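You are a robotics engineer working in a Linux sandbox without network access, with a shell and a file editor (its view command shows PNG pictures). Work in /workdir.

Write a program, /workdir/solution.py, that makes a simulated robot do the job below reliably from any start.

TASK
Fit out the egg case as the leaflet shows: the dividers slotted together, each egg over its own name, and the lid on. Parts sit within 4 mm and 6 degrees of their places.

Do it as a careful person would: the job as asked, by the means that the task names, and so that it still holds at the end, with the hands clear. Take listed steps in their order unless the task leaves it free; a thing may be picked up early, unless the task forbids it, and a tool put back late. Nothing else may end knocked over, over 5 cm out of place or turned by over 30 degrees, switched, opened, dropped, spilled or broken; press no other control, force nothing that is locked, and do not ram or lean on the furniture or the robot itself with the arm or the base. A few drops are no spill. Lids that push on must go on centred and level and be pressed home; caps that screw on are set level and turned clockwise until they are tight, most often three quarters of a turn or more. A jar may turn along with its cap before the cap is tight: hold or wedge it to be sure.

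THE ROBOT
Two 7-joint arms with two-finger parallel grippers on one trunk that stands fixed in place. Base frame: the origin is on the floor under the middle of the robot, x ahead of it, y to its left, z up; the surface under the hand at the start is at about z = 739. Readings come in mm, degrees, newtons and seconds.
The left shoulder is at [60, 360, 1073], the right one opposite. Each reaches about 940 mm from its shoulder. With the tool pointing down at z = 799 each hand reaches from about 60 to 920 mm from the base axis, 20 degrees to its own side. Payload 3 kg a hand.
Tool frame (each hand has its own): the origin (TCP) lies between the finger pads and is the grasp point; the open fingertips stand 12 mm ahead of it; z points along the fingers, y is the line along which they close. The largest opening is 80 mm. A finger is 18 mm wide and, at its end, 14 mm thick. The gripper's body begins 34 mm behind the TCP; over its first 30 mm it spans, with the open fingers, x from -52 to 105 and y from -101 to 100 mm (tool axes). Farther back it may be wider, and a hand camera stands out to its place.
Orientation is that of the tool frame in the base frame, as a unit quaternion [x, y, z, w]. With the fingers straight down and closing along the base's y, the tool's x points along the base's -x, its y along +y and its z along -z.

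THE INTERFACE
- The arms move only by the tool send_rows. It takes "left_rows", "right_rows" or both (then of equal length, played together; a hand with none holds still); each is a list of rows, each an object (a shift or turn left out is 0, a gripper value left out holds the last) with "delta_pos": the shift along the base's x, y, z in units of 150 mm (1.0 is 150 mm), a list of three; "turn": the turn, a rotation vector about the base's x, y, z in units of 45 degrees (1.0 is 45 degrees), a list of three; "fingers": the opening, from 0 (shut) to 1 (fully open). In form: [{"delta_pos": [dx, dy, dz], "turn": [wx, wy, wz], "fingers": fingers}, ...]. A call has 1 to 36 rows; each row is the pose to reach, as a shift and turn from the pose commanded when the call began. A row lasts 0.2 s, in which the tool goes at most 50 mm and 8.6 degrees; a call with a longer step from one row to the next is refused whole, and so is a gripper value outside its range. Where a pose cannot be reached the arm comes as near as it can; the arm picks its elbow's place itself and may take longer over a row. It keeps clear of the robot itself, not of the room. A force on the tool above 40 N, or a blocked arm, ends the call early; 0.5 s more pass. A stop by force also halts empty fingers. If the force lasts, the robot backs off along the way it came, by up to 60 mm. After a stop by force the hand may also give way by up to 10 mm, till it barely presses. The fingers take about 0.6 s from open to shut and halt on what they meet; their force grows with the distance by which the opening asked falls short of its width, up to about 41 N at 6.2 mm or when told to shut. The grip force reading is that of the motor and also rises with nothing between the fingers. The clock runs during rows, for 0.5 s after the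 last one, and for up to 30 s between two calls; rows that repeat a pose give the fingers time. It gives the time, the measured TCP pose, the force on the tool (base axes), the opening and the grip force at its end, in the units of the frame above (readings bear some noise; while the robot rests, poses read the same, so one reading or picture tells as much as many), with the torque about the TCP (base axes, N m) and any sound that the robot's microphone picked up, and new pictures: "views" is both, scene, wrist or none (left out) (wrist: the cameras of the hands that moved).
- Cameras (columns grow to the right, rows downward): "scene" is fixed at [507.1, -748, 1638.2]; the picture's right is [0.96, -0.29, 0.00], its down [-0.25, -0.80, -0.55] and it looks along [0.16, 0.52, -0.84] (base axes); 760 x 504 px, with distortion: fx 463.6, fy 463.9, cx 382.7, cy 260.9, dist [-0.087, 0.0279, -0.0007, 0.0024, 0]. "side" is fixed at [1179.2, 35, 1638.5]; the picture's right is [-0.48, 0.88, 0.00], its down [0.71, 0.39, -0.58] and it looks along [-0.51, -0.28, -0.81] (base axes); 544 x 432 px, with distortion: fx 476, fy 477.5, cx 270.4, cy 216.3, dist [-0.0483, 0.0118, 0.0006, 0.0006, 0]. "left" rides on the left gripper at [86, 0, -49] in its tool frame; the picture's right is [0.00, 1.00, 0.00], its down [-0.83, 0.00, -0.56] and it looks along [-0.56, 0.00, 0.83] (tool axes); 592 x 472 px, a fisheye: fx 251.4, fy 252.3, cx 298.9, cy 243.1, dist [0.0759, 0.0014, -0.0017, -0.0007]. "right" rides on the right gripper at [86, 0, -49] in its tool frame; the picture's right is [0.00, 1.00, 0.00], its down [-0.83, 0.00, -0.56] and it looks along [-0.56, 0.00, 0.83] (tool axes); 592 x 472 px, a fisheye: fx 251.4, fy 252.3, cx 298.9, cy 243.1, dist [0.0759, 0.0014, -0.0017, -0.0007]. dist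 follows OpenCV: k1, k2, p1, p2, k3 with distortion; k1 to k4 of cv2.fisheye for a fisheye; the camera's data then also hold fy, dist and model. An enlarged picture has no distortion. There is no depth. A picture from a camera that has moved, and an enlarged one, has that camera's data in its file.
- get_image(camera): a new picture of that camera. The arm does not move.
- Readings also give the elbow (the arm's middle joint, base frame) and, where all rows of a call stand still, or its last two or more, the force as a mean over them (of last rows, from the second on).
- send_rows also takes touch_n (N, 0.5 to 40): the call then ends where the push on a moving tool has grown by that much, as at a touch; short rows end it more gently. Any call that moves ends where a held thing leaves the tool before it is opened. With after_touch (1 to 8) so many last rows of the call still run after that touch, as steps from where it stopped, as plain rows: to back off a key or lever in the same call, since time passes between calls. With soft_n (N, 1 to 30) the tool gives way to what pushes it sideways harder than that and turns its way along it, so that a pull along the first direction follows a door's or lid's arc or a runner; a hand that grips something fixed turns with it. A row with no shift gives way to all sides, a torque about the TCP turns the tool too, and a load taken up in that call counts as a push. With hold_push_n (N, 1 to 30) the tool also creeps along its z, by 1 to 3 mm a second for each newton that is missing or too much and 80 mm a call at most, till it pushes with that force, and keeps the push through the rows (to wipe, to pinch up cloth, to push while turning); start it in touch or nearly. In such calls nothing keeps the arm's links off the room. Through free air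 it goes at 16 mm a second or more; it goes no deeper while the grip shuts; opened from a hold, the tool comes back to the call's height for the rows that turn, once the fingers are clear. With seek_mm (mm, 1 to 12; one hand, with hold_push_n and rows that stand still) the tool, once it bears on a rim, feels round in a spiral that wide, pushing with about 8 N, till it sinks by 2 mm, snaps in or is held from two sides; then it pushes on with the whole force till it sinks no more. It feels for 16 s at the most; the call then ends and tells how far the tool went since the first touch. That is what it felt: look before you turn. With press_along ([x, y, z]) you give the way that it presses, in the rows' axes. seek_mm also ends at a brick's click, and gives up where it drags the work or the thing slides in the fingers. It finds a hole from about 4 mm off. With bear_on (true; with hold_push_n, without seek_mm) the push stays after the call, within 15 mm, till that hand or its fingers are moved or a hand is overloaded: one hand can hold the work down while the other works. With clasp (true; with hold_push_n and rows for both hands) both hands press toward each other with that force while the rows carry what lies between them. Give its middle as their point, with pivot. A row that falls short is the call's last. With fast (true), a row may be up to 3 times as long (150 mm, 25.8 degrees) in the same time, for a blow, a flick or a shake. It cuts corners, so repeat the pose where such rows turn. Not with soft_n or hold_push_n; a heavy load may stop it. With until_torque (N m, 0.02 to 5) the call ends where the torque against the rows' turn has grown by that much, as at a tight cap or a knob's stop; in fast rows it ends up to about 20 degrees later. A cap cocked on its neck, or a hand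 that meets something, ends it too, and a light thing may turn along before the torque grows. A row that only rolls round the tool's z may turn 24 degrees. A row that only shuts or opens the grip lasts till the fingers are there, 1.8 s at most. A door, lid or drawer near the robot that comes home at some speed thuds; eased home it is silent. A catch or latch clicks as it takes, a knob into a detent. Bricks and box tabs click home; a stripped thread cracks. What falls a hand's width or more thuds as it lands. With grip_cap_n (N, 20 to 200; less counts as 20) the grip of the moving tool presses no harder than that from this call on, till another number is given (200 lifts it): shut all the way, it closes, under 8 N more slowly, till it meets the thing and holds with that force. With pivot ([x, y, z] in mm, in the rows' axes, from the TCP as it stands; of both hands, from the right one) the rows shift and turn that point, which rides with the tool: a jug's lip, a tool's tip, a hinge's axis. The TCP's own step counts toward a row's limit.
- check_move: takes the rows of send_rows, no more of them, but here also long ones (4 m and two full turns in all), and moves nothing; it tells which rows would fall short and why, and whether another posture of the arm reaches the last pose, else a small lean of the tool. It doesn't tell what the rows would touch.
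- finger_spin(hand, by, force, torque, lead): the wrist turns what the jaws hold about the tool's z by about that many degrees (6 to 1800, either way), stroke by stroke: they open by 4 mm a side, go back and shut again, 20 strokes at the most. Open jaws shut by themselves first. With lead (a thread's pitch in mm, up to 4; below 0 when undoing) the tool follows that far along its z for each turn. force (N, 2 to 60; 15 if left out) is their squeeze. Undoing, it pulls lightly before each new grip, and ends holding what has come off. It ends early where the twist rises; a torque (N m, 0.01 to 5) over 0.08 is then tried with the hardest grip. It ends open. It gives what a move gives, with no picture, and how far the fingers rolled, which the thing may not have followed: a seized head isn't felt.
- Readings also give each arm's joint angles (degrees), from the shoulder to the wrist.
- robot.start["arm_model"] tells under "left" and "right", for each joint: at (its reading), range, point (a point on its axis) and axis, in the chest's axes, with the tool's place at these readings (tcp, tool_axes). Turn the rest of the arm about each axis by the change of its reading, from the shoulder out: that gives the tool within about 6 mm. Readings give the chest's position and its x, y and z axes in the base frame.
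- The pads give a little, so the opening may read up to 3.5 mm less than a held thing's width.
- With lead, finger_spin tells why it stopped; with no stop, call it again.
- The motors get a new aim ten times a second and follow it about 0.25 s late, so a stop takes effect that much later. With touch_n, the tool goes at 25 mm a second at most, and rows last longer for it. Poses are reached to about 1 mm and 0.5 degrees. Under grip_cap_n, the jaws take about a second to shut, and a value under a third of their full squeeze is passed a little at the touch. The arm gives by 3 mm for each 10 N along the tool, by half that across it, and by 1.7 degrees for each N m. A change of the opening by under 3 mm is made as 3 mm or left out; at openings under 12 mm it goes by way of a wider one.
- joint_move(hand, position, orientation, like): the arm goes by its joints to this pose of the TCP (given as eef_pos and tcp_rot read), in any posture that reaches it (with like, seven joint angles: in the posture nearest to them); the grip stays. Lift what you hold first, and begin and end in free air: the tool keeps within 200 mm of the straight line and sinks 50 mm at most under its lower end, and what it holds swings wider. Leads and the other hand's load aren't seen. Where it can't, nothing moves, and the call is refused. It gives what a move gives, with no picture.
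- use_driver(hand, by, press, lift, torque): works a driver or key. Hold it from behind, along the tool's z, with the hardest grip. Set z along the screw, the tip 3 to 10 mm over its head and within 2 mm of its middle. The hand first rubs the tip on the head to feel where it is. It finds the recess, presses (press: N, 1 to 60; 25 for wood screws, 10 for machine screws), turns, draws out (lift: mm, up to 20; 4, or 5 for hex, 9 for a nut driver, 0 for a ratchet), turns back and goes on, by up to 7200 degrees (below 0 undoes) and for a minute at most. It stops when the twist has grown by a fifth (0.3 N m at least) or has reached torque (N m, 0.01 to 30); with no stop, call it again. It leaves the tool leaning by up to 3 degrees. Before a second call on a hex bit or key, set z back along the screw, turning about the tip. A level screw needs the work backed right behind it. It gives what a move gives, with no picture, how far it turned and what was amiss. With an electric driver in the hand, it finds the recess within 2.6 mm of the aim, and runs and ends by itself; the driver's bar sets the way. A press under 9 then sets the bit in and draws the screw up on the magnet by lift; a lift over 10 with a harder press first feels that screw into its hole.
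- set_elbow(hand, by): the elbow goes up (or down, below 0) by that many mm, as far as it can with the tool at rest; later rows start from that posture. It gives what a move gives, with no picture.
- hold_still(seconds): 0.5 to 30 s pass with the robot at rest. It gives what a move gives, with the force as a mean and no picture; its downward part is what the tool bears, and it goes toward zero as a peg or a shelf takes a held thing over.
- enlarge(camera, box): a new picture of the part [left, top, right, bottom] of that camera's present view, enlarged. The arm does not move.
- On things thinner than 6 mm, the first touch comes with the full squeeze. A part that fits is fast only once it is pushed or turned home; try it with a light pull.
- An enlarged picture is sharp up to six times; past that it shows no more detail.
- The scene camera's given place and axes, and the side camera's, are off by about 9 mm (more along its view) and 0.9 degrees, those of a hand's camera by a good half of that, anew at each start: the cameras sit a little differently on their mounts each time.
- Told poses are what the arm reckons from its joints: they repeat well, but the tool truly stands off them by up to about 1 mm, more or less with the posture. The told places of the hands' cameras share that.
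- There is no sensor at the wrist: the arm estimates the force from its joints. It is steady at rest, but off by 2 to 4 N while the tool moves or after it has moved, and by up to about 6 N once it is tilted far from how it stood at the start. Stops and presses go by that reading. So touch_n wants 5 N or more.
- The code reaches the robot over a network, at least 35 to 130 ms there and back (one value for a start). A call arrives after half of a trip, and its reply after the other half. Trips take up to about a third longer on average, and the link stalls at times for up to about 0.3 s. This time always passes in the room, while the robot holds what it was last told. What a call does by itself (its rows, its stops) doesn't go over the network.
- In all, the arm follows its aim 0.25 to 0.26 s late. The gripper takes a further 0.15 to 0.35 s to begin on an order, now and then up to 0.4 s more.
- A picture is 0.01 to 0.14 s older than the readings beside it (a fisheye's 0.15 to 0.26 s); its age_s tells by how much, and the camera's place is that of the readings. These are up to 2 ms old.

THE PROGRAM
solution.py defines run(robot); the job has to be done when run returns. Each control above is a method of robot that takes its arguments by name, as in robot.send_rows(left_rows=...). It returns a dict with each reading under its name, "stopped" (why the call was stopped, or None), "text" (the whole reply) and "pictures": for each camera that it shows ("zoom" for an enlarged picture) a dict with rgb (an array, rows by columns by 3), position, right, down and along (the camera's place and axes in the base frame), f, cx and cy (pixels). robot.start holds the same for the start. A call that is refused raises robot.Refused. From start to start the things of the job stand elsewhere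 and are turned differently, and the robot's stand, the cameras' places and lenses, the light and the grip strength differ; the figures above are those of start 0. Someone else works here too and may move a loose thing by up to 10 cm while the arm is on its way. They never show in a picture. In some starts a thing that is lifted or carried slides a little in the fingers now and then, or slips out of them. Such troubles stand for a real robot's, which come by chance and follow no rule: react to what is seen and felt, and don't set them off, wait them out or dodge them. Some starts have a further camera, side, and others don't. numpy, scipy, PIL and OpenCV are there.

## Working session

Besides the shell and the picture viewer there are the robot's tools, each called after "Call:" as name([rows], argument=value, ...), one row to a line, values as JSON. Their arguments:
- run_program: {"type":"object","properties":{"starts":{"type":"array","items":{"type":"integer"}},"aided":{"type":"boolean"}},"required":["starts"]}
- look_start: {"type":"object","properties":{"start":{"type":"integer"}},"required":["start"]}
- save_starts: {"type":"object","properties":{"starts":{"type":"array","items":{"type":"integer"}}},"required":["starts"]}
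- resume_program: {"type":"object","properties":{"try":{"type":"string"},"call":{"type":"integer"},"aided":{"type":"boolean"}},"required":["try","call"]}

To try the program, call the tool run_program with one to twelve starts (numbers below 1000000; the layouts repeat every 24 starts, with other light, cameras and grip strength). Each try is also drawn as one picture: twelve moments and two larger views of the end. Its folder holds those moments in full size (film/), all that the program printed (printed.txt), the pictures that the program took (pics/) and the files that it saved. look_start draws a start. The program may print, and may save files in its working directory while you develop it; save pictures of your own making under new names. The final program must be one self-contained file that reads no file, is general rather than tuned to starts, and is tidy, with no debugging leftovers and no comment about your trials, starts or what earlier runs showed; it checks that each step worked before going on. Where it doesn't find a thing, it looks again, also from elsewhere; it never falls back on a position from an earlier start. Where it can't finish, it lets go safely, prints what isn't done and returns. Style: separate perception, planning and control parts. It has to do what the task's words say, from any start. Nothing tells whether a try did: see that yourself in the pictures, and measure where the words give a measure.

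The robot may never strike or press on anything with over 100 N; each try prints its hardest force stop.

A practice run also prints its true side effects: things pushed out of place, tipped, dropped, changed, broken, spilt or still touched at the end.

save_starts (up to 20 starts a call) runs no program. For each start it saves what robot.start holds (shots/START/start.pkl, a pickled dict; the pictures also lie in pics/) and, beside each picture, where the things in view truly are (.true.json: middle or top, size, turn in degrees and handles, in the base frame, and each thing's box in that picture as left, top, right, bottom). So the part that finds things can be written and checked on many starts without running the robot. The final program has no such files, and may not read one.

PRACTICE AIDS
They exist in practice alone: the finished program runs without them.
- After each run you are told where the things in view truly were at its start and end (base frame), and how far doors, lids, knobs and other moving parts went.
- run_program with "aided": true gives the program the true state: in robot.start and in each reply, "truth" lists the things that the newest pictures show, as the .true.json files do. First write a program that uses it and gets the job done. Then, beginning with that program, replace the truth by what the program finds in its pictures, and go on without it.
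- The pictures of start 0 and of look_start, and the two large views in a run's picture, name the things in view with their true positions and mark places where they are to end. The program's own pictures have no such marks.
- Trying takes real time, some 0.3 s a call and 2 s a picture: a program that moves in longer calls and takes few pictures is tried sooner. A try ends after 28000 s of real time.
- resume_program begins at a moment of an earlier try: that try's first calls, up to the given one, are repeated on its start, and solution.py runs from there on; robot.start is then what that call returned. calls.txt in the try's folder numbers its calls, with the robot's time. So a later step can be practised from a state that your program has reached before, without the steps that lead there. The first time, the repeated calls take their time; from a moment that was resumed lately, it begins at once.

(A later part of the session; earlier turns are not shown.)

```bash
cd /workdir && cat src/00_geometry.py src/10_shapes.py src/20_vision.py
```

```text
"""Fit out the egg case: long divider, short dividers, back row, front row, lid.

The file has five parts: geometry, the shapes of the things, perception,
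planning and control; the job at the end strings them together.
Lengths are in mm, angles in degrees and poses are 4 x 4 matrices.
"""
import collections
import contextlib
import functools
import itertools

import cv2
import numpy as np
from scipy import ndimage
from scipy.optimize import linear_sum_assignment
from scipy.spatial import ConvexHull
from scipy.spatial.transform import Rotation

# =============================================================================
# Geometry
# =============================================================================

X, Y, Z = np.eye(3)


def frame(position=(0, 0, 0), turn=(0, 0, 0)):
    """The pose with this position and this rotation vector."""
    pose = np.eye(4)
    pose[:3, :3] = cv2.Rodrigues(np.radians(np.asarray(turn, float)))[0]
    pose[:3, 3] = position
    return pose


def inverse(pose):
    result = np.eye(4)
    result[:3, :3] = pose[:3, :3].T
    result[:3, 3] = -pose[:3, 3] @ pose[:3, :3]
    return result


def apply(pose, points):
    return np.asarray(points, float) @ pose[:3, :3].T + pose[:3, 3]


def apply_each(poses, points):
    """The points as each of a stack of poses places them."""
    return points @ poses[..., :3, :3].swapaxes(-1, -2) + poses[..., None, :3, 3]


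def standing(x, y, height, yaw):
    """A stack of upright poses."""
    x, y, angle = np.broadcast_arrays(x, y, np.radians(yaw))
    poses = np.tile(frame(height * Z), (*x.shape, 1, 1))
    poses[..., 0, 0] = poses[..., 1, 1] = np.cos(angle)
    poses[..., 1, 0], poses[..., 0, 1] = np.sin(angle), -np.sin(angle)
    poses[..., 0, 3], poses[..., 1, 3] = x, y
    return poses


def shifted(pose, shift):
    return frame(shift) @ pose


def turn_of(pose):
    return Rotation.from_matrix(pose[:3, :3]).as_rotvec(degrees=True)


def yaw_of(pose):
    return np.degrees(np.arctan2(pose[1, 0], pose[0, 0]))


def tilt_of(pose):
    return np.degrees(np.arccos(np.clip(pose[2, 2], -1, 1)))


def levelled(pose, height):
    """The upright pose at this height with the same x, y and yaw."""
    return frame((pose[0, 3], pose[1, 3], height), yaw_of(pose) * Z)


def step_between(start, end):
    """The shift and the turn, in the outer axes, that lead from start to end."""
    return end[:3, 3] - start[:3, 3], turn_of(end @ inverse(start))


def stepped(pose, shift, turn):
    """The pose after a shift and a turn about its own origin, in the outer axes."""
    result = frame(turn=turn) @ pose
    result[:3, 3] = pose[:3, 3] + shift
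    return result


def length(vectors):
    return np.linalg.norm(vectors, axis=-1)


def unit(vectors):
    return vectors / (length(vectors)[..., None] + 1e-12)


def wrapped(angle):
    return (angle + 180) % 360 - 180


def circle(count):
    """Unit vectors spread evenly round the z axis."""
    angles = np.arange(count) * 2 * np.pi / count
    return np.stack([np.cos(angles), np.sin(angles), 0 * angles], axis=1)


# =============================================================================
# Shapes. A thing's origin is the middle of its foot; x is its long way and,
# for the case and the eggs, -y is the side from which the names are read.
# =============================================================================

CASE_OUT, CASE_IN = (111.0, 59.0), (102.0, 50.0)  # half sizes
CASE_FLOOR, CASE_RIM = 8.0, 56.0
CELL_PITCH = 52.0
DIVIDER_HEIGHT, DIVIDER_THICKNESS = 24.0, 4.0
RACK_TOP = 8.0
RACK_SLOTS = (60.0, 20.0, -20.0, -60.0)  # the long divider's first
BOX_RADIUS, BOX_HEIGHT = 21.0, 15.0
LID_LIP, LID_TOP, LID_GLASS, LID_BAR = 7.0, 15.0, 11.5, 20.0
KNOB_RADIUS, KNOB_FOOT, KNOB_TOP = 11.0, 24.0, 34.0
FINGERTIP = 12.0

# Half lengths of the eggs in the leaflet's order: back row, then front row.
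EGG_SIZES = {"thrush": 13.5, "dove": 15.5, "plover": 20.0, "rook": 19.0,
             "kestrel": 18.5, "grebe": 18.0, "nightjar": 16.0, "starling": 15.0}
CELLS = np.array([(column * CELL_PITCH, row * CELL_PITCH, CASE_FLOOR)
                  for row in (0.5, -0.5) for column in (-1.5, -0.5, 0.5, 1.5)])
DOTS = CELLS + 14.0 * Y  # each name has a dot in its egg's colour

DARKER, EITHER, BRIGHTER = -1, 0, 1  # how the picture looks beyond an edge


def block(xs, ys, zs):
    return np.array(list(itertools.product(xs, ys, zs)), float)


def drum(radius, low, high, count=16):
    return np.vstack([circle(count) * radius + low * Z, circle(count) * radius + high * Z])


def edge_rows(points, tangents, outwards, beyond):
    """Pieces of edge, one a row: middle, half piece, outward direction, contrast."""
    rows = np.empty((len(points), 10))
    rows[:, :3], rows[:, 3:6], rows[:, 6:9], rows[:, 9] = points, tangents, outwards, beyond
    return rows


def line(start, end, outward, beyond=EITHER, piece=8.0):
    start, end = np.array(start, float), np.array(end, float)
    count = max(2, int(length(end - start) / piece))
    shares = (np.arange(count)[:, None] + 1) / (count + 1)
    return edge_rows(start + shares * (end - start), (end - start) / (2 * count + 2),
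                     outward, beyond)


def rectangle(half_x, half_y, height, beyond=EITHER):
    sides = []
    for sign in (-1, 1):
        x, y = sign * half_x, sign * half_y
        sides += [line((x, -half_y, height), (x, half_y, height), sign * X, beyond, 6.0),
                  line((-half_x, y, height), (half_x, y, height), sign * Y, beyond, 9.0)]
    return np.vstack(sides)


def ring(centre, radius, count, beyond=EITHER):
    outwards = circle(count)
    return edge_rows(centre + radius * outwards, np.cross(Z, outwards) * radius * 0.08,
                     outwards, beyond)


def outline(points, eye, count, beyond=EITHER):
    """Evenly spread pieces of the outline of a convex body as seen from the eye."""
    ahead = unit(points.mean(axis=0) - eye)
    across = unit(np.cross(ahead, np.eye(3)[np.argmin(np.abs(ahead))]))
    plane = np.array([across, np.cross(ahead, across)])
    seen = (points - eye) @ plane.T / ((points - eye) @ ahead)[:, None]
    corners = ConvexHull(seen).vertices
    following = np.roll(corners, -1)
    sides = seen[following] - seen[corners]
    way = np.concatenate([[0], np.cumsum(length(sides))])
    wanted = (np.arange(count) + 0.5) / count * way[-1]
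    side = np.searchsorted(way, wanted) - 1
    share = ((wanted - way[side]) / length(sides[side]))[:, None]
    middles = points[corners[side]] * (1 - share) + points[following[side]] * share
    tangents = unit(sides[side] @ plane)
    piece = way[-1] * length(middles[0] - eye) / count
    return edge_rows(middles, tangents * piece * 0.4, np.cross(tangents, ahead), beyond)


class Shape:
    """A union of convex solids, each given by its corners, and the edges it shows."""

    def __init__(self, solids, edges=(), rim=()):
        self.solids = solids
        self.corners = np.vstack(solids)
        self.faces = [np.unique(ConvexHull(solid).equations.round(6), axis=0)
                      for solid in solids]
        self.fixed_edges = np.vstack([np.empty((0, 10)), *edges])
        self.rim = np.vstack([np.empty((0, 10)), *rim])
        known = np.vstack([self.fixed_edges, self.rim])
        self.from_above = known[length(known[:, 3:5]) > 2]  # the long level edges
        self.middle = (self.corners.min(axis=0) + self.corners.max(axis=0)) / 2
        self.radius = length(self.corners - self.middle).max()

    def passages(self, starts, rays, margin):
        """Where rays enter and leave each solid, grown by the margin, as multiples of the ray."""
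        for faces in self.faces:
            rate = rays @ faces[:, :3].T + 1e-9
            crossing = (margin - faces[:, 3] - starts @ faces[:, :3].T) / rate
            yield (np.where(rate < 0, crossing, -np.inf).max(axis=1),
                   np.where(rate > 0, crossing, np.inf).min(axis=1))

    def hides(self, eye, points, margin):
        """Which points lie behind the shape as seen from the eye."""
        return np.any([np.maximum(enters, 0) < np.minimum(leaves, 1)
                       for enters, leaves in self.passages(eye, points - eye, margin)], axis=0)

    def overlap(self, pose, points, margin):
        """How far the points must rise to lie above the shape; below 0 if they may sink."""
        near = length(points[:, :2] - apply(pose, self.middle)[:2]) < self.radius + 2 * margin
        if not near.any():
            return -np.inf
        passages = self.passages(apply(inverse(pose), points[near]), pose[2, :3], margin)
        return max(leaves[enters < leaves].max(initial=-np.inf) for enters, leaves in passages)

    def wireframe(self):
        """Points along the edges and across the faces, closer together on small solids."""
        points = []
        for solid in self.solids:
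            spacing = np.clip(length(np.ptp(solid, axis=0)) / 25, 1.5, 7.0)
            sides = {pair for triangle in ConvexHull(solid).simplices
                     for pair in itertools.combinations(sorted(triangle), 2)}
            dense = np.vstack([np.linspace(solid[a], solid[b],
                                           int(length(solid[a] - solid[b]) / spacing) + 2)
                               for a, b in sides])
            kept = np.unique(np.rint(dense / spacing), axis=0, return_index=True)[1]
            points += [solid, dense[kept]]
        return np.vstack(points)

    def edges(self, eye):
        return self.fixed_edges[~self.hides(eye, self.fixed_edges[:, :3], -0.45)]


class CaseShape(Shape):
    def __init__(self):
        (out_x, out_y), (in_x, in_y) = CASE_OUT, CASE_IN
        solids = [block((-out_x, out_x), (-out_y, out_y), (0, CASE_FLOOR))]
        for sign in (-1, 1):
            solids += [block((sign * in_x, sign * out_x), (-out_y, out_y), (0, CASE_RIM)),
                       block((-out_x, out_x), (sign * in_y, sign * out_y), (0, CASE_RIM))]
        super().__init__(solids, [rectangle(in_x, in_y, CASE_FLOOR, DARKER),
                                  rectangle(in_x + 0.2, in_y + 0.2, CASE_RIM - 0.2),
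                                  rectangle(out_x - 0.2, out_y - 0.2, 0.3, BRIGHTER),
                                  *(ring(dot, 4.9, 10) for dot in DOTS)],
                         [rectangle(out_x - 0.2, out_y - 0.2, CASE_RIM - 0.3)])

    def edges(self, eye):
        return np.vstack([super().edges(eye), against_table(self.rim, eye)])


def against_table(top_edges, eye):
    """Top edges of a dark thing: where the side below is turned away, the table shows."""
    edges = top_edges.copy()
    edges[np.sum((eye - edges[:, :3]) * edges[:, 6:9], axis=1) < 0, 9] = BRIGHTER
    return edges


class DividerShape(Shape):
    """A board with slots to half its height, open at the top or at the bottom."""

    def __init__(self, half_length, slots, slots_up):
        self.half_length = half_length
        half, top = DIVIDER_THICKNESS / 2, DIVIDER_HEIGHT
        mouth, back = (top, 0.0) if slots_up else (0.0, top)
        opens = Z if slots_up else -Z
        cuts = [-half_length, *(x + side for x in slots for side in (-2.5, 2.5)), half_length]
        bars = [(-half_length, half_length, back, -opens)]
        bars += [(low, high, mouth, opens) for low, high in zip(cuts[::2], cuts[1::2])]
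        solids, edges = [], []
        for low, high, z, outward in bars:
            solids.append(block((low, high), (-half, half), (z, top / 2 if z == back else back)))
            for x, side in ((low, -X), (high, X)):
                edges.append(line((x, -half, z), (x, half, z), side + outward, piece=1.0))
                edges += [line((x, y, z), (x, y, top / 2), side, piece=4.0) for y in (-half, half)]
            edges += [line((low, y, z), (high, y, z), y * Y + outward) for y in (-half, half)]
        super().__init__(solids, edges)

    def edges(self, eye):
        return self.fixed_edges[~self.hides(eye, self.fixed_edges[:, :3], -0.02)]


class EggShape(Shape):
    """An egg fixed on cotton in a round black box that has a label in front."""

    def __init__(self, half_length):
        self.half_length, self.half_width = half_length, 0.74 * half_length
        self.centre = (12.0 + 0.92 * self.half_width) * Z
        self.shell = self.ovoid(31, 40)
        self.box = drum(BOX_RADIUS - 0.2, 1.0, BOX_HEIGHT - 0.6, 48)
        self.egg_alone = Shape([self.ovoid(9, 12)])
        self.box_alone = Shape([drum(BOX_RADIUS, 0, BOX_HEIGHT)])
        super().__init__([self.ovoid(7, 8), *self.box_alone.solids])
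        self.cotton = ring(15.3 * Z, 19.4, 48, DARKER)
        self.from_above = np.vstack([self.cotton[::2], ring(0 * Z, BOX_RADIUS, 24, BRIGHTER),
                                     ring(BOX_HEIGHT * Z, BOX_RADIUS + 1, 24, BRIGHTER)])
        sine, cosine = np.sin(np.radians(50.4)), np.cos(np.radians(50.4))
        self.label = np.vstack([
            line((s * 21.2 * sine, -21.2 * cosine, 3), (s * 21.2 * sine, -21.2 * cosine, 12),
                 (s * cosine, sine, 0), DARKER, 1.0) for s in (-1, 1)])

    def ovoid(self, rings, count):
        along = np.linspace(0, np.pi, rings)[:, None]
        girth = self.half_width * np.sin(along) * (1 - 0.11 * np.cos(along))
        around = circle(count)
        points = np.broadcast_arrays(self.half_length * np.cos(along),
                                     girth * around[:, 0], girth * around[:, 1])
        return np.stack(points, axis=-1).reshape(-1, 3) + self.centre

    def edges(self, eye):
        radial = unit(self.label[:, :3] * (1, 1, 0))
        facing = np.sum(unit(eye - self.label[:, :3]) * radial, axis=1) > 0.15
        below = [outline(self.box, eye, 48, BRIGHTER), self.label[facing]]
        if unit(eye - BOX_HEIGHT * Z)[2] > 0.15:
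            below.append(self.cotton)
        below = np.vstack(below)
        shell = outline(self.shell, eye, 56)
        return np.vstack([shell[shell[:, 2] > BOX_HEIGHT + 1],
                          below[~self.egg_alone.hides(eye, below[:, :3], 1.0)]])


class LidShape(Shape):
    def __init__(self):
        out_x, out_y = CASE_OUT
        in_x, in_y = out_x - LID_BAR, out_y - LID_BAR
        solids = [drum(KNOB_RADIUS, LID_GLASS, KNOB_TOP)]
        for sign in (-1, 1):
            solids += [block((sign * in_x, sign * out_x), (-out_y, out_y), (LID_LIP, LID_TOP)),
                       block((-out_x, out_x), (sign * in_y, sign * out_y), (LID_LIP, LID_TOP))]
        super().__init__(solids, [rectangle(in_x + 0.2, in_y + 0.2, LID_TOP - 0.2),
                                  rectangle(out_x - 0.1, out_y - 0.1, LID_LIP + 0.3, BRIGHTER)],
                         [rectangle(out_x - 0.2, out_y - 0.2, LID_TOP - 0.3)])
        self.knob = np.vstack([drum(KNOB_RADIUS, KNOB_FOOT, KNOB_TOP - 2.5, 32),
                               drum(KNOB_RADIUS - 0.7, KNOB_FOOT, KNOB_TOP - 0.8, 32),
                               drum(KNOB_RADIUS - 2.5, KNOB_FOOT, KNOB_TOP, 32)])

    def edges(self, eye):
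        fixed = self.fixed_edges[~self.hides(eye, self.fixed_edges[:, :3], -0.25)]
        beside = np.sum(unit(eye - fixed[:, :3]) * fixed[:, 6:9], axis=1) > 0.1
        rim = against_table(self.rim, eye)
        return np.vstack([fixed[beside | (fixed[:, 9] == EITHER)], outline(self.knob, eye, 32),
                          rim[~self.hides(eye, rim[:, :3], -0.45)]])


class HandShape(Shape):
    """The gripper in its tool frame, at one opening."""

    def __init__(self, opening):
        fingers, bulk, edges = [], [], []
        for sign in (-1, 1):
            def ys(*offsets):
                return [sign * (opening / 2 + offset) for offset in offsets]
            face, root, seam, back = ys(0, 8.3, 9.5, 14.5)
            fingers += [
                np.vstack([block((-8.75, 8.75), (face, back), (-5.4, 9.0)),
                           block((-5.5, 5.5), (face, back), (FINGERTIP,))]),
                np.vstack([block((-9, 9), ys(8.3, 16), (-5.4,)),
                           block((-10.5, 10.5), ys(18, 26.3), (-22,))]),
                block((-10.5, 10.5), ys(12, 26.3), (-22, -34))]
            edges += [line((8.75, seam, -5.4), (8.75, seam, 8), sign * Y, BRIGHTER, 1.0),
                      line((-8.75, root, -5.6), (8.75, root, -5.6), sign * Y, BRIGHTER, 1.5),
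                      line((-8.75, face, -5.4), (-8.75, root, -5.6), -Z, BRIGHTER, 1.0),
                      line((7.3, face, 10.8), (7.3, seam, 10.9), Z, BRIGHTER, 1.0)]
            bulk.append(np.vstack([fingers[-3], fingers[-1]]))
        body = [np.vstack([block((-17, 17), (-98, 98), (-34,)),
                           block((-22, 22), (-104, 104), (-44, -110))]),
                block((-53, -22), (-19, 19), (-43, -82)),
                block((76, 118), (-18, 18), (-44, -84))]
        super().__init__(bulk + body, edges)
        self.in_view = Shape(fingers + body[:1])

    def edges(self, eye):
        return self.fixed_edges


@functools.lru_cache(maxsize=None)
def hand_shape(opening):
    return HandShape(opening)


CASE, LID = CaseShape(), LidShape()
RACK = Shape([block((-95, 95), (-75, 75), (0, RACK_TOP)),
              *(block((sign * 68, sign * 84), (53, 67), (0, 17)) for sign in (-1, 1)),
              *(block((sign * 24, sign * 40), (-67, 27), (0, 17)) for sign in (-1, 1))],
             [rectangle(95, 75, RACK_TOP)])
LEAFLET = Shape([np.vstack([block((-210, 210), (-96, 96), (0,)),
                            block((-210, 210), (43,), (265,))])],
                [line((-210, -96, 2), (210, -96, 2), -Y, DARKER, 40.0),
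                 *(line((210 * sign, -96, 2), (210 * sign, 10, 202), sign * X, DARKER, 33.0)
                   for sign in (-1, 1))])
LONG_DIVIDER = DividerShape(101.5, (-CELL_PITCH, 0, CELL_PITCH), slots_up=True)
SHORT_DIVIDER = DividerShape(49.0, (0,), slots_up=False)
EGGS = {name: EggShape(size) for name, size in EGG_SIZES.items()}


# =============================================================================
# Perception: pictures, and fitting shapes to their edges
# =============================================================================

# The told axes of a hand's camera in the tool frame, as columns.
CAMERA_AXES = Rotation.from_matrix(
    [[0, -0.827, -0.5622], [1, 0, 0], [0, -0.5622, 0.827]]).as_matrix()


def told_camera_pose(picture):
    pose = frame(picture["position"])
    axes = np.column_stack([picture["right"], picture["down"], picture["along"]])
    pose[:3, :3] = Rotation.from_matrix(axes).as_matrix()
    return pose


class Lens:
    """Maps points in a camera's axes to the pixels of one of its pictures."""

    def __init__(self, picture):
        self.focal = np.array([picture["f"], picture.get("fy", picture["f"])], float)
        self.centre = np.array([picture["cx"], picture["cy"]], float)
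        self.model, self.dist = picture.get("model"), picture.get("dist")
        self.size = np.array(picture["rgb"].shape[1::-1])

    def project(self, points):
        across, depth = points[..., :2], points[..., 2:]
        if self.model == "fisheye":
            radius = length(across)[..., None] + 1e-9
            angle = np.arctan2(radius, depth)
            flat = across / radius * angle * np.polyval([*self.dist[::-1], 1], angle ** 2)
        else:
            flat = across / np.maximum(depth, 1e-3)
            if self.model == "radial":
                k1, k2, p1, p2 = self.dist[:4]
                square = np.minimum(np.sum(flat ** 2, axis=-1, keepdims=True), 4.0)
                skew = np.array([p2, p1])
                flat = (flat * (1 + k1 * square + k2 * square ** 2 + 2 * (flat @ skew)[..., None])
                        + square * skew)
        return flat * self.focal + self.centre

    def shows(self, points, border=3):
        pixels = self.project(points)
        inside = np.all((pixels > border) & (pixels < self.size - 1 - border), axis=-1)
        return inside & (unit(points)[..., 2] > 0.45)

    def box_round(self, points):
        """The part of the picture to enlarge so as to see the points, but not its very rim."""
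        flat = points[:, :2] / np.maximum(points[:, 2:], 1.0)
        limit = np.array([1.4, 1.12])
        low = np.clip(flat.min(axis=0) - 0.04, -limit, limit - 0.3)
        high = np.clip(flat.max(axis=0) + 0.04, low + 0.1, limit)
        pixels = np.clip(self.project(block(*zip(low, high), (1,))), 0, self.size - 1)
        return [int(value) for value in (*pixels.min(axis=0), *pixels.max(axis=0))]


class View:
    """A picture, the pose of its camera and what of the robot stands in the way."""

    def __init__(self, picture, pose, tool=None, screens=()):
        self.image = picture["rgb"].astype(np.float32)
        self.lens = Lens(picture)
        self.pose, self.tool, self.screens = pose, tool, list(screens)

    def project(self, points):
        return self.lens.project(apply(inverse(self.pose), points))

    def sample(self, pixels):
        """The colours at these pixels, in an array of any shape."""
        grid = pixels.reshape(-1, pixels.shape[-2], 2).astype(np.float32)
        colours = cv2.remap(self.image, grid, None, cv2.INTER_LINEAR,
                            borderMode=cv2.BORDER_REPLICATE)
        return colours.reshape(*pixels.shape[:-1], 3)

    def sees(self, points, screens=()):
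        """Which of the points are in the picture and behind none of the (shape, pose) pairs."""
        seen = self.lens.shows(apply(inverse(self.pose), points))
        for shape, pose in [*self.screens, *screens]:
            back = inverse(pose)
            seen[seen] = ~shape.hides(apply(back, self.pose[:3, 3]), apply(back, points[seen]), 1.0)
        return seen


class EdgeScan:
    """How strongly a picture changes across the expected edges of one shape.

    `place` maps the parameters being fitted to the shape's pose in the camera's
    axes. Each edge piece gets a profile of STEPS steps to either side of it.
    """
    STEPS = 32

    def __init__(self, view, edges, place, values, spread):
        pose = place(values)
        points = edges[:, :3]

        def pixels_of(at, shift=0.0):
            return view.lens.project(apply(at, points + shift))

        pixels = pixels_of(pose)
        along = pixels_of(pose, edges[:, 3:6]) - pixels
        normals = unit(along)[:, ::-1] * (1, -1)
        outward = np.sum((pixels_of(pose, 0.3 * edges[:, 6:9]) - pixels) * normals, axis=1)
        normals *= np.where(outward < 0, -1, 1)[:, None]
        slopes = np.column_stack([
            np.sum((pixels_of(place(values + 0.01 * axis)) - pixels) * normals, axis=1) / 0.01
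            for axis in np.eye(len(values))])
        step = np.maximum(0.3, 2.2 * length(slopes * spread) / self.STEPS)
        offsets = np.arange(-self.STEPS, self.STEPS + 1) * step[:, None]
        strip = pixels[:, None] + offsets[..., None] * normals[:, None]
        colours = np.mean([view.sample(strip + share * along[:, None])
                           for share in np.linspace(-1, 1, 7)], axis=0)
        blur = max(0.7, 0.8 / np.median(step))
        change = ndimage.gaussian_filter1d(colours, blur, axis=1, order=1, mode="nearest")
        level = ndimage.gaussian_filter1d(colours.mean(axis=2), 20, axis=1, mode="nearest")
        change *= (np.maximum(3.5 / step[:, None], 2.5 * blur) / (level + 15))[..., None]
        bright = change.mean(axis=2)
        strength = np.hypot(bright, 1.5 * length(change - bright[..., None]))
        self.strength = np.where(bright * edges[:, 9:] < -0.02, 0.15 * strength, strength)
        self.slopes = slopes / step[:, None]
        per_mm = view.lens.focal[0] / length(apply(pose, points))
        self.noise = np.hypot(0.4, 0.15 * per_mm) / step


def edge_peaks(strength):
    """Worth (0 to 1) and exact place of the local maxima along each profile."""
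    left, middle, right = strength[:, :-2], strength[:, 1:-1], strength[:, 2:]
    strongest = ndimage.maximum_filter1d(middle, 15, axis=1)
    peak = (middle >= left) & (middle > right) & (middle > 0.4 * strongest)
    worth = np.where(peak, middle ** 2 / (middle ** 2 + 0.1 ** 2), 0.0)
    worth *= 0.75 + 0.25 * np.minimum(middle / 0.5, 1.0)
    offset = np.where(peak, 0.5 * (left - right) / np.minimum(left - 2 * middle + right, -1e-9), 0)
    return worth, np.arange(middle.shape[1]) - middle.shape[1] // 2 + offset


def best_shift(worth, slopes, noise, spread):
    """The change of the parameters that lays most edges on peaks, by an annealed search."""
    random = np.random.default_rng(0)
    tries = random.normal(size=(1500, len(spread))) * spread
    rows, middle = np.arange(len(worth)), worth.shape[1] // 2
    gaps = np.arange(-12, 13)
    around = np.lib.stride_tricks.sliding_window_view(np.pad(worth, ((0, 0), (12, 12))), 25, axis=1)
    stiffness = slopes.T @ slopes / len(slopes)
    for width in (5.0, 4.0, 3.0, 2.2, 1.6, 1.2, 0.9, 0.7):
        widths = np.hypot(width, noise)[:, None, None]
        field = (around * np.exp(-0.5 * (gaps / widths) ** 2)).max(axis=2)
        field[:, [0, -1]] = 0
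        places = np.clip(np.rint(tries @ slopes.T).astype(int) + middle, 0, 2 * middle)
        scores = field[rows, places].mean(axis=1) - 0.004 * np.sum((tries / spread) ** 2, axis=1)
        best = tries[np.argsort(-scores)[:40]]
        scatter = np.linalg.inv(stiffness * len(spread) / width ** 2 + np.diag(6 / spread ** 2))
        jitter = random.multivariate_normal(0 * spread, scatter, 800)
        tries = np.vstack([best, np.repeat(best, 20, axis=0) + jitter])
    return best[0]


def fit_edges(sightings, spread):
    """Fit parameters, expected within `spread` of zero, to edges in pictures.

    `sightings(values)` lists (view, edges, place). Returns the values and the
    share of the edges that were found where these values put them.
    """
    spread = np.array(spread, float)
    values, quality = np.zeros(len(spread)), 0.0
    for scale in (1.0, 0.25, 0.05):
        scans = [EdgeScan(view, edges, place, values, spread * scale)
                 for view, edges, place in sightings(values) if len(edges)]
        if sum(len(scan.noise) for scan in scans) < 12:
            return values, 0.0
        worth, places = edge_peaks(np.vstack([scan.strength for scan in scans]))
        slopes = np.vstack([scan.slopes for scan in scans])
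        noise = np.concatenate([scan.noise for scan in scans])
        shift = best_shift(worth, slopes, noise, spread * scale) if scale > 0.1 else 0 * spread
        noise, rows = np.hypot(noise, 0.4), np.arange(len(worth))
        for _ in range(6):
            misses = (places - (slopes @ shift)[:, None]) / noise[:, None]
            support = worth * np.exp(-misses ** 2 / 8)
            chosen = support.argmax(axis=1)
            weighted = slopes.T * support[rows, chosen] / noise ** 2
            shift = np.linalg.solve(weighted @ slopes + np.diag(4 / spread ** 2),
                                    weighted @ places[rows, chosen] - 4 * values / spread ** 2)
        values, quality = values + shift, support[rows, chosen].mean()
    return values, quality


def fit_pose(shape, guess, views, spread, screens=(), axes=None):
    """The pose near the guess at which the shape fits the views, and the fit's quality.

    `spread` gives the doubt in x, y, z and in the turns about them, in the frame
    `axes` (by default that of the guess); 0 holds that part of the pose.
    """
    axes = guess if axes is None else axes
    spread = np.array(spread, float)
    free, rest = np.eye(6)[spread > 0], inverse(axes) @ guess

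    def pose_at(values):
        change = values @ free
        return axes @ frame(change[:3], change[3:]) @ rest

    def sightings(values):
        pose = pose_at(values)
        for view in views:
            edges = shape.edges(apply(inverse(pose), view.pose[:3, 3]))
            yield (view, edges[view.sees(apply(pose, edges[:, :3]), screens)],
                   lambda at, back=inverse(view.pose): back @ pose_at(at))

    values, quality = fit_edges(sightings, spread[spread > 0])
    return pose_at(values), quality


def fit_mount(mount, finger_view, opening, case_views, case):
    """Where a hand's camera truly sits in the tool frame, and where the empty case stands.

    The pads tie the camera to the tool; the case, seen from several poses of the
    hand, gives its direction.
    """
    pads = hand_shape(opening).fixed_edges

    def mount_at(values):
        return frame(values[:3], values[3:6]) @ mount

    def case_at(values):
        return case @ frame(values[6:9], values[9] * Z)

    def fit_pads(shift):
        offset = np.r_[shift, 0, 0, 0]
        sighting = (finger_view, pads, lambda at: inverse(mount_at(at + offset)))
        values, quality = fit_edges(lambda _: [sighting], (4, 4, 4, 0.4, 0.1, 0.4))
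        return values + offset, quality

    def all_seen(values):
        yield finger_view, pads, lambda at: inverse(mount_at(at))
        for view in case_views:
            view.pose = view.tool @ mount_at(values)
            edges = CASE.edges(apply(inverse(case_at(values)), view.pose[:3, 3]))
            yield (view, edges[view.sees(apply(case_at(values), edges[:, :3]))],
                   lambda at, tool=view.tool: inverse(tool @ mount_at(at)) @ case_at(at))

    values, pad_quality = max(map(fit_pads, block((-4, 4), (-3, 3), (-5, 5))), key=lambda f: f[1])
    mount = mount_at(values)
    case_views[0].pose = case_views[0].tool @ mount
    case, quality = fit_pose(CASE, case, case_views[:1], (8, 8, 8, 0, 0, 3))
    for doubt in (1.5, 0.8, 0.4):
        values, quality = fit_edges(all_seen, doubt * np.repeat((0.4, 0.6, 2, 0.6), (3, 3, 3, 1)))
        mount, case = mount_at(values), case_at(values)
    return mount, case, min(quality, pad_quality)
```

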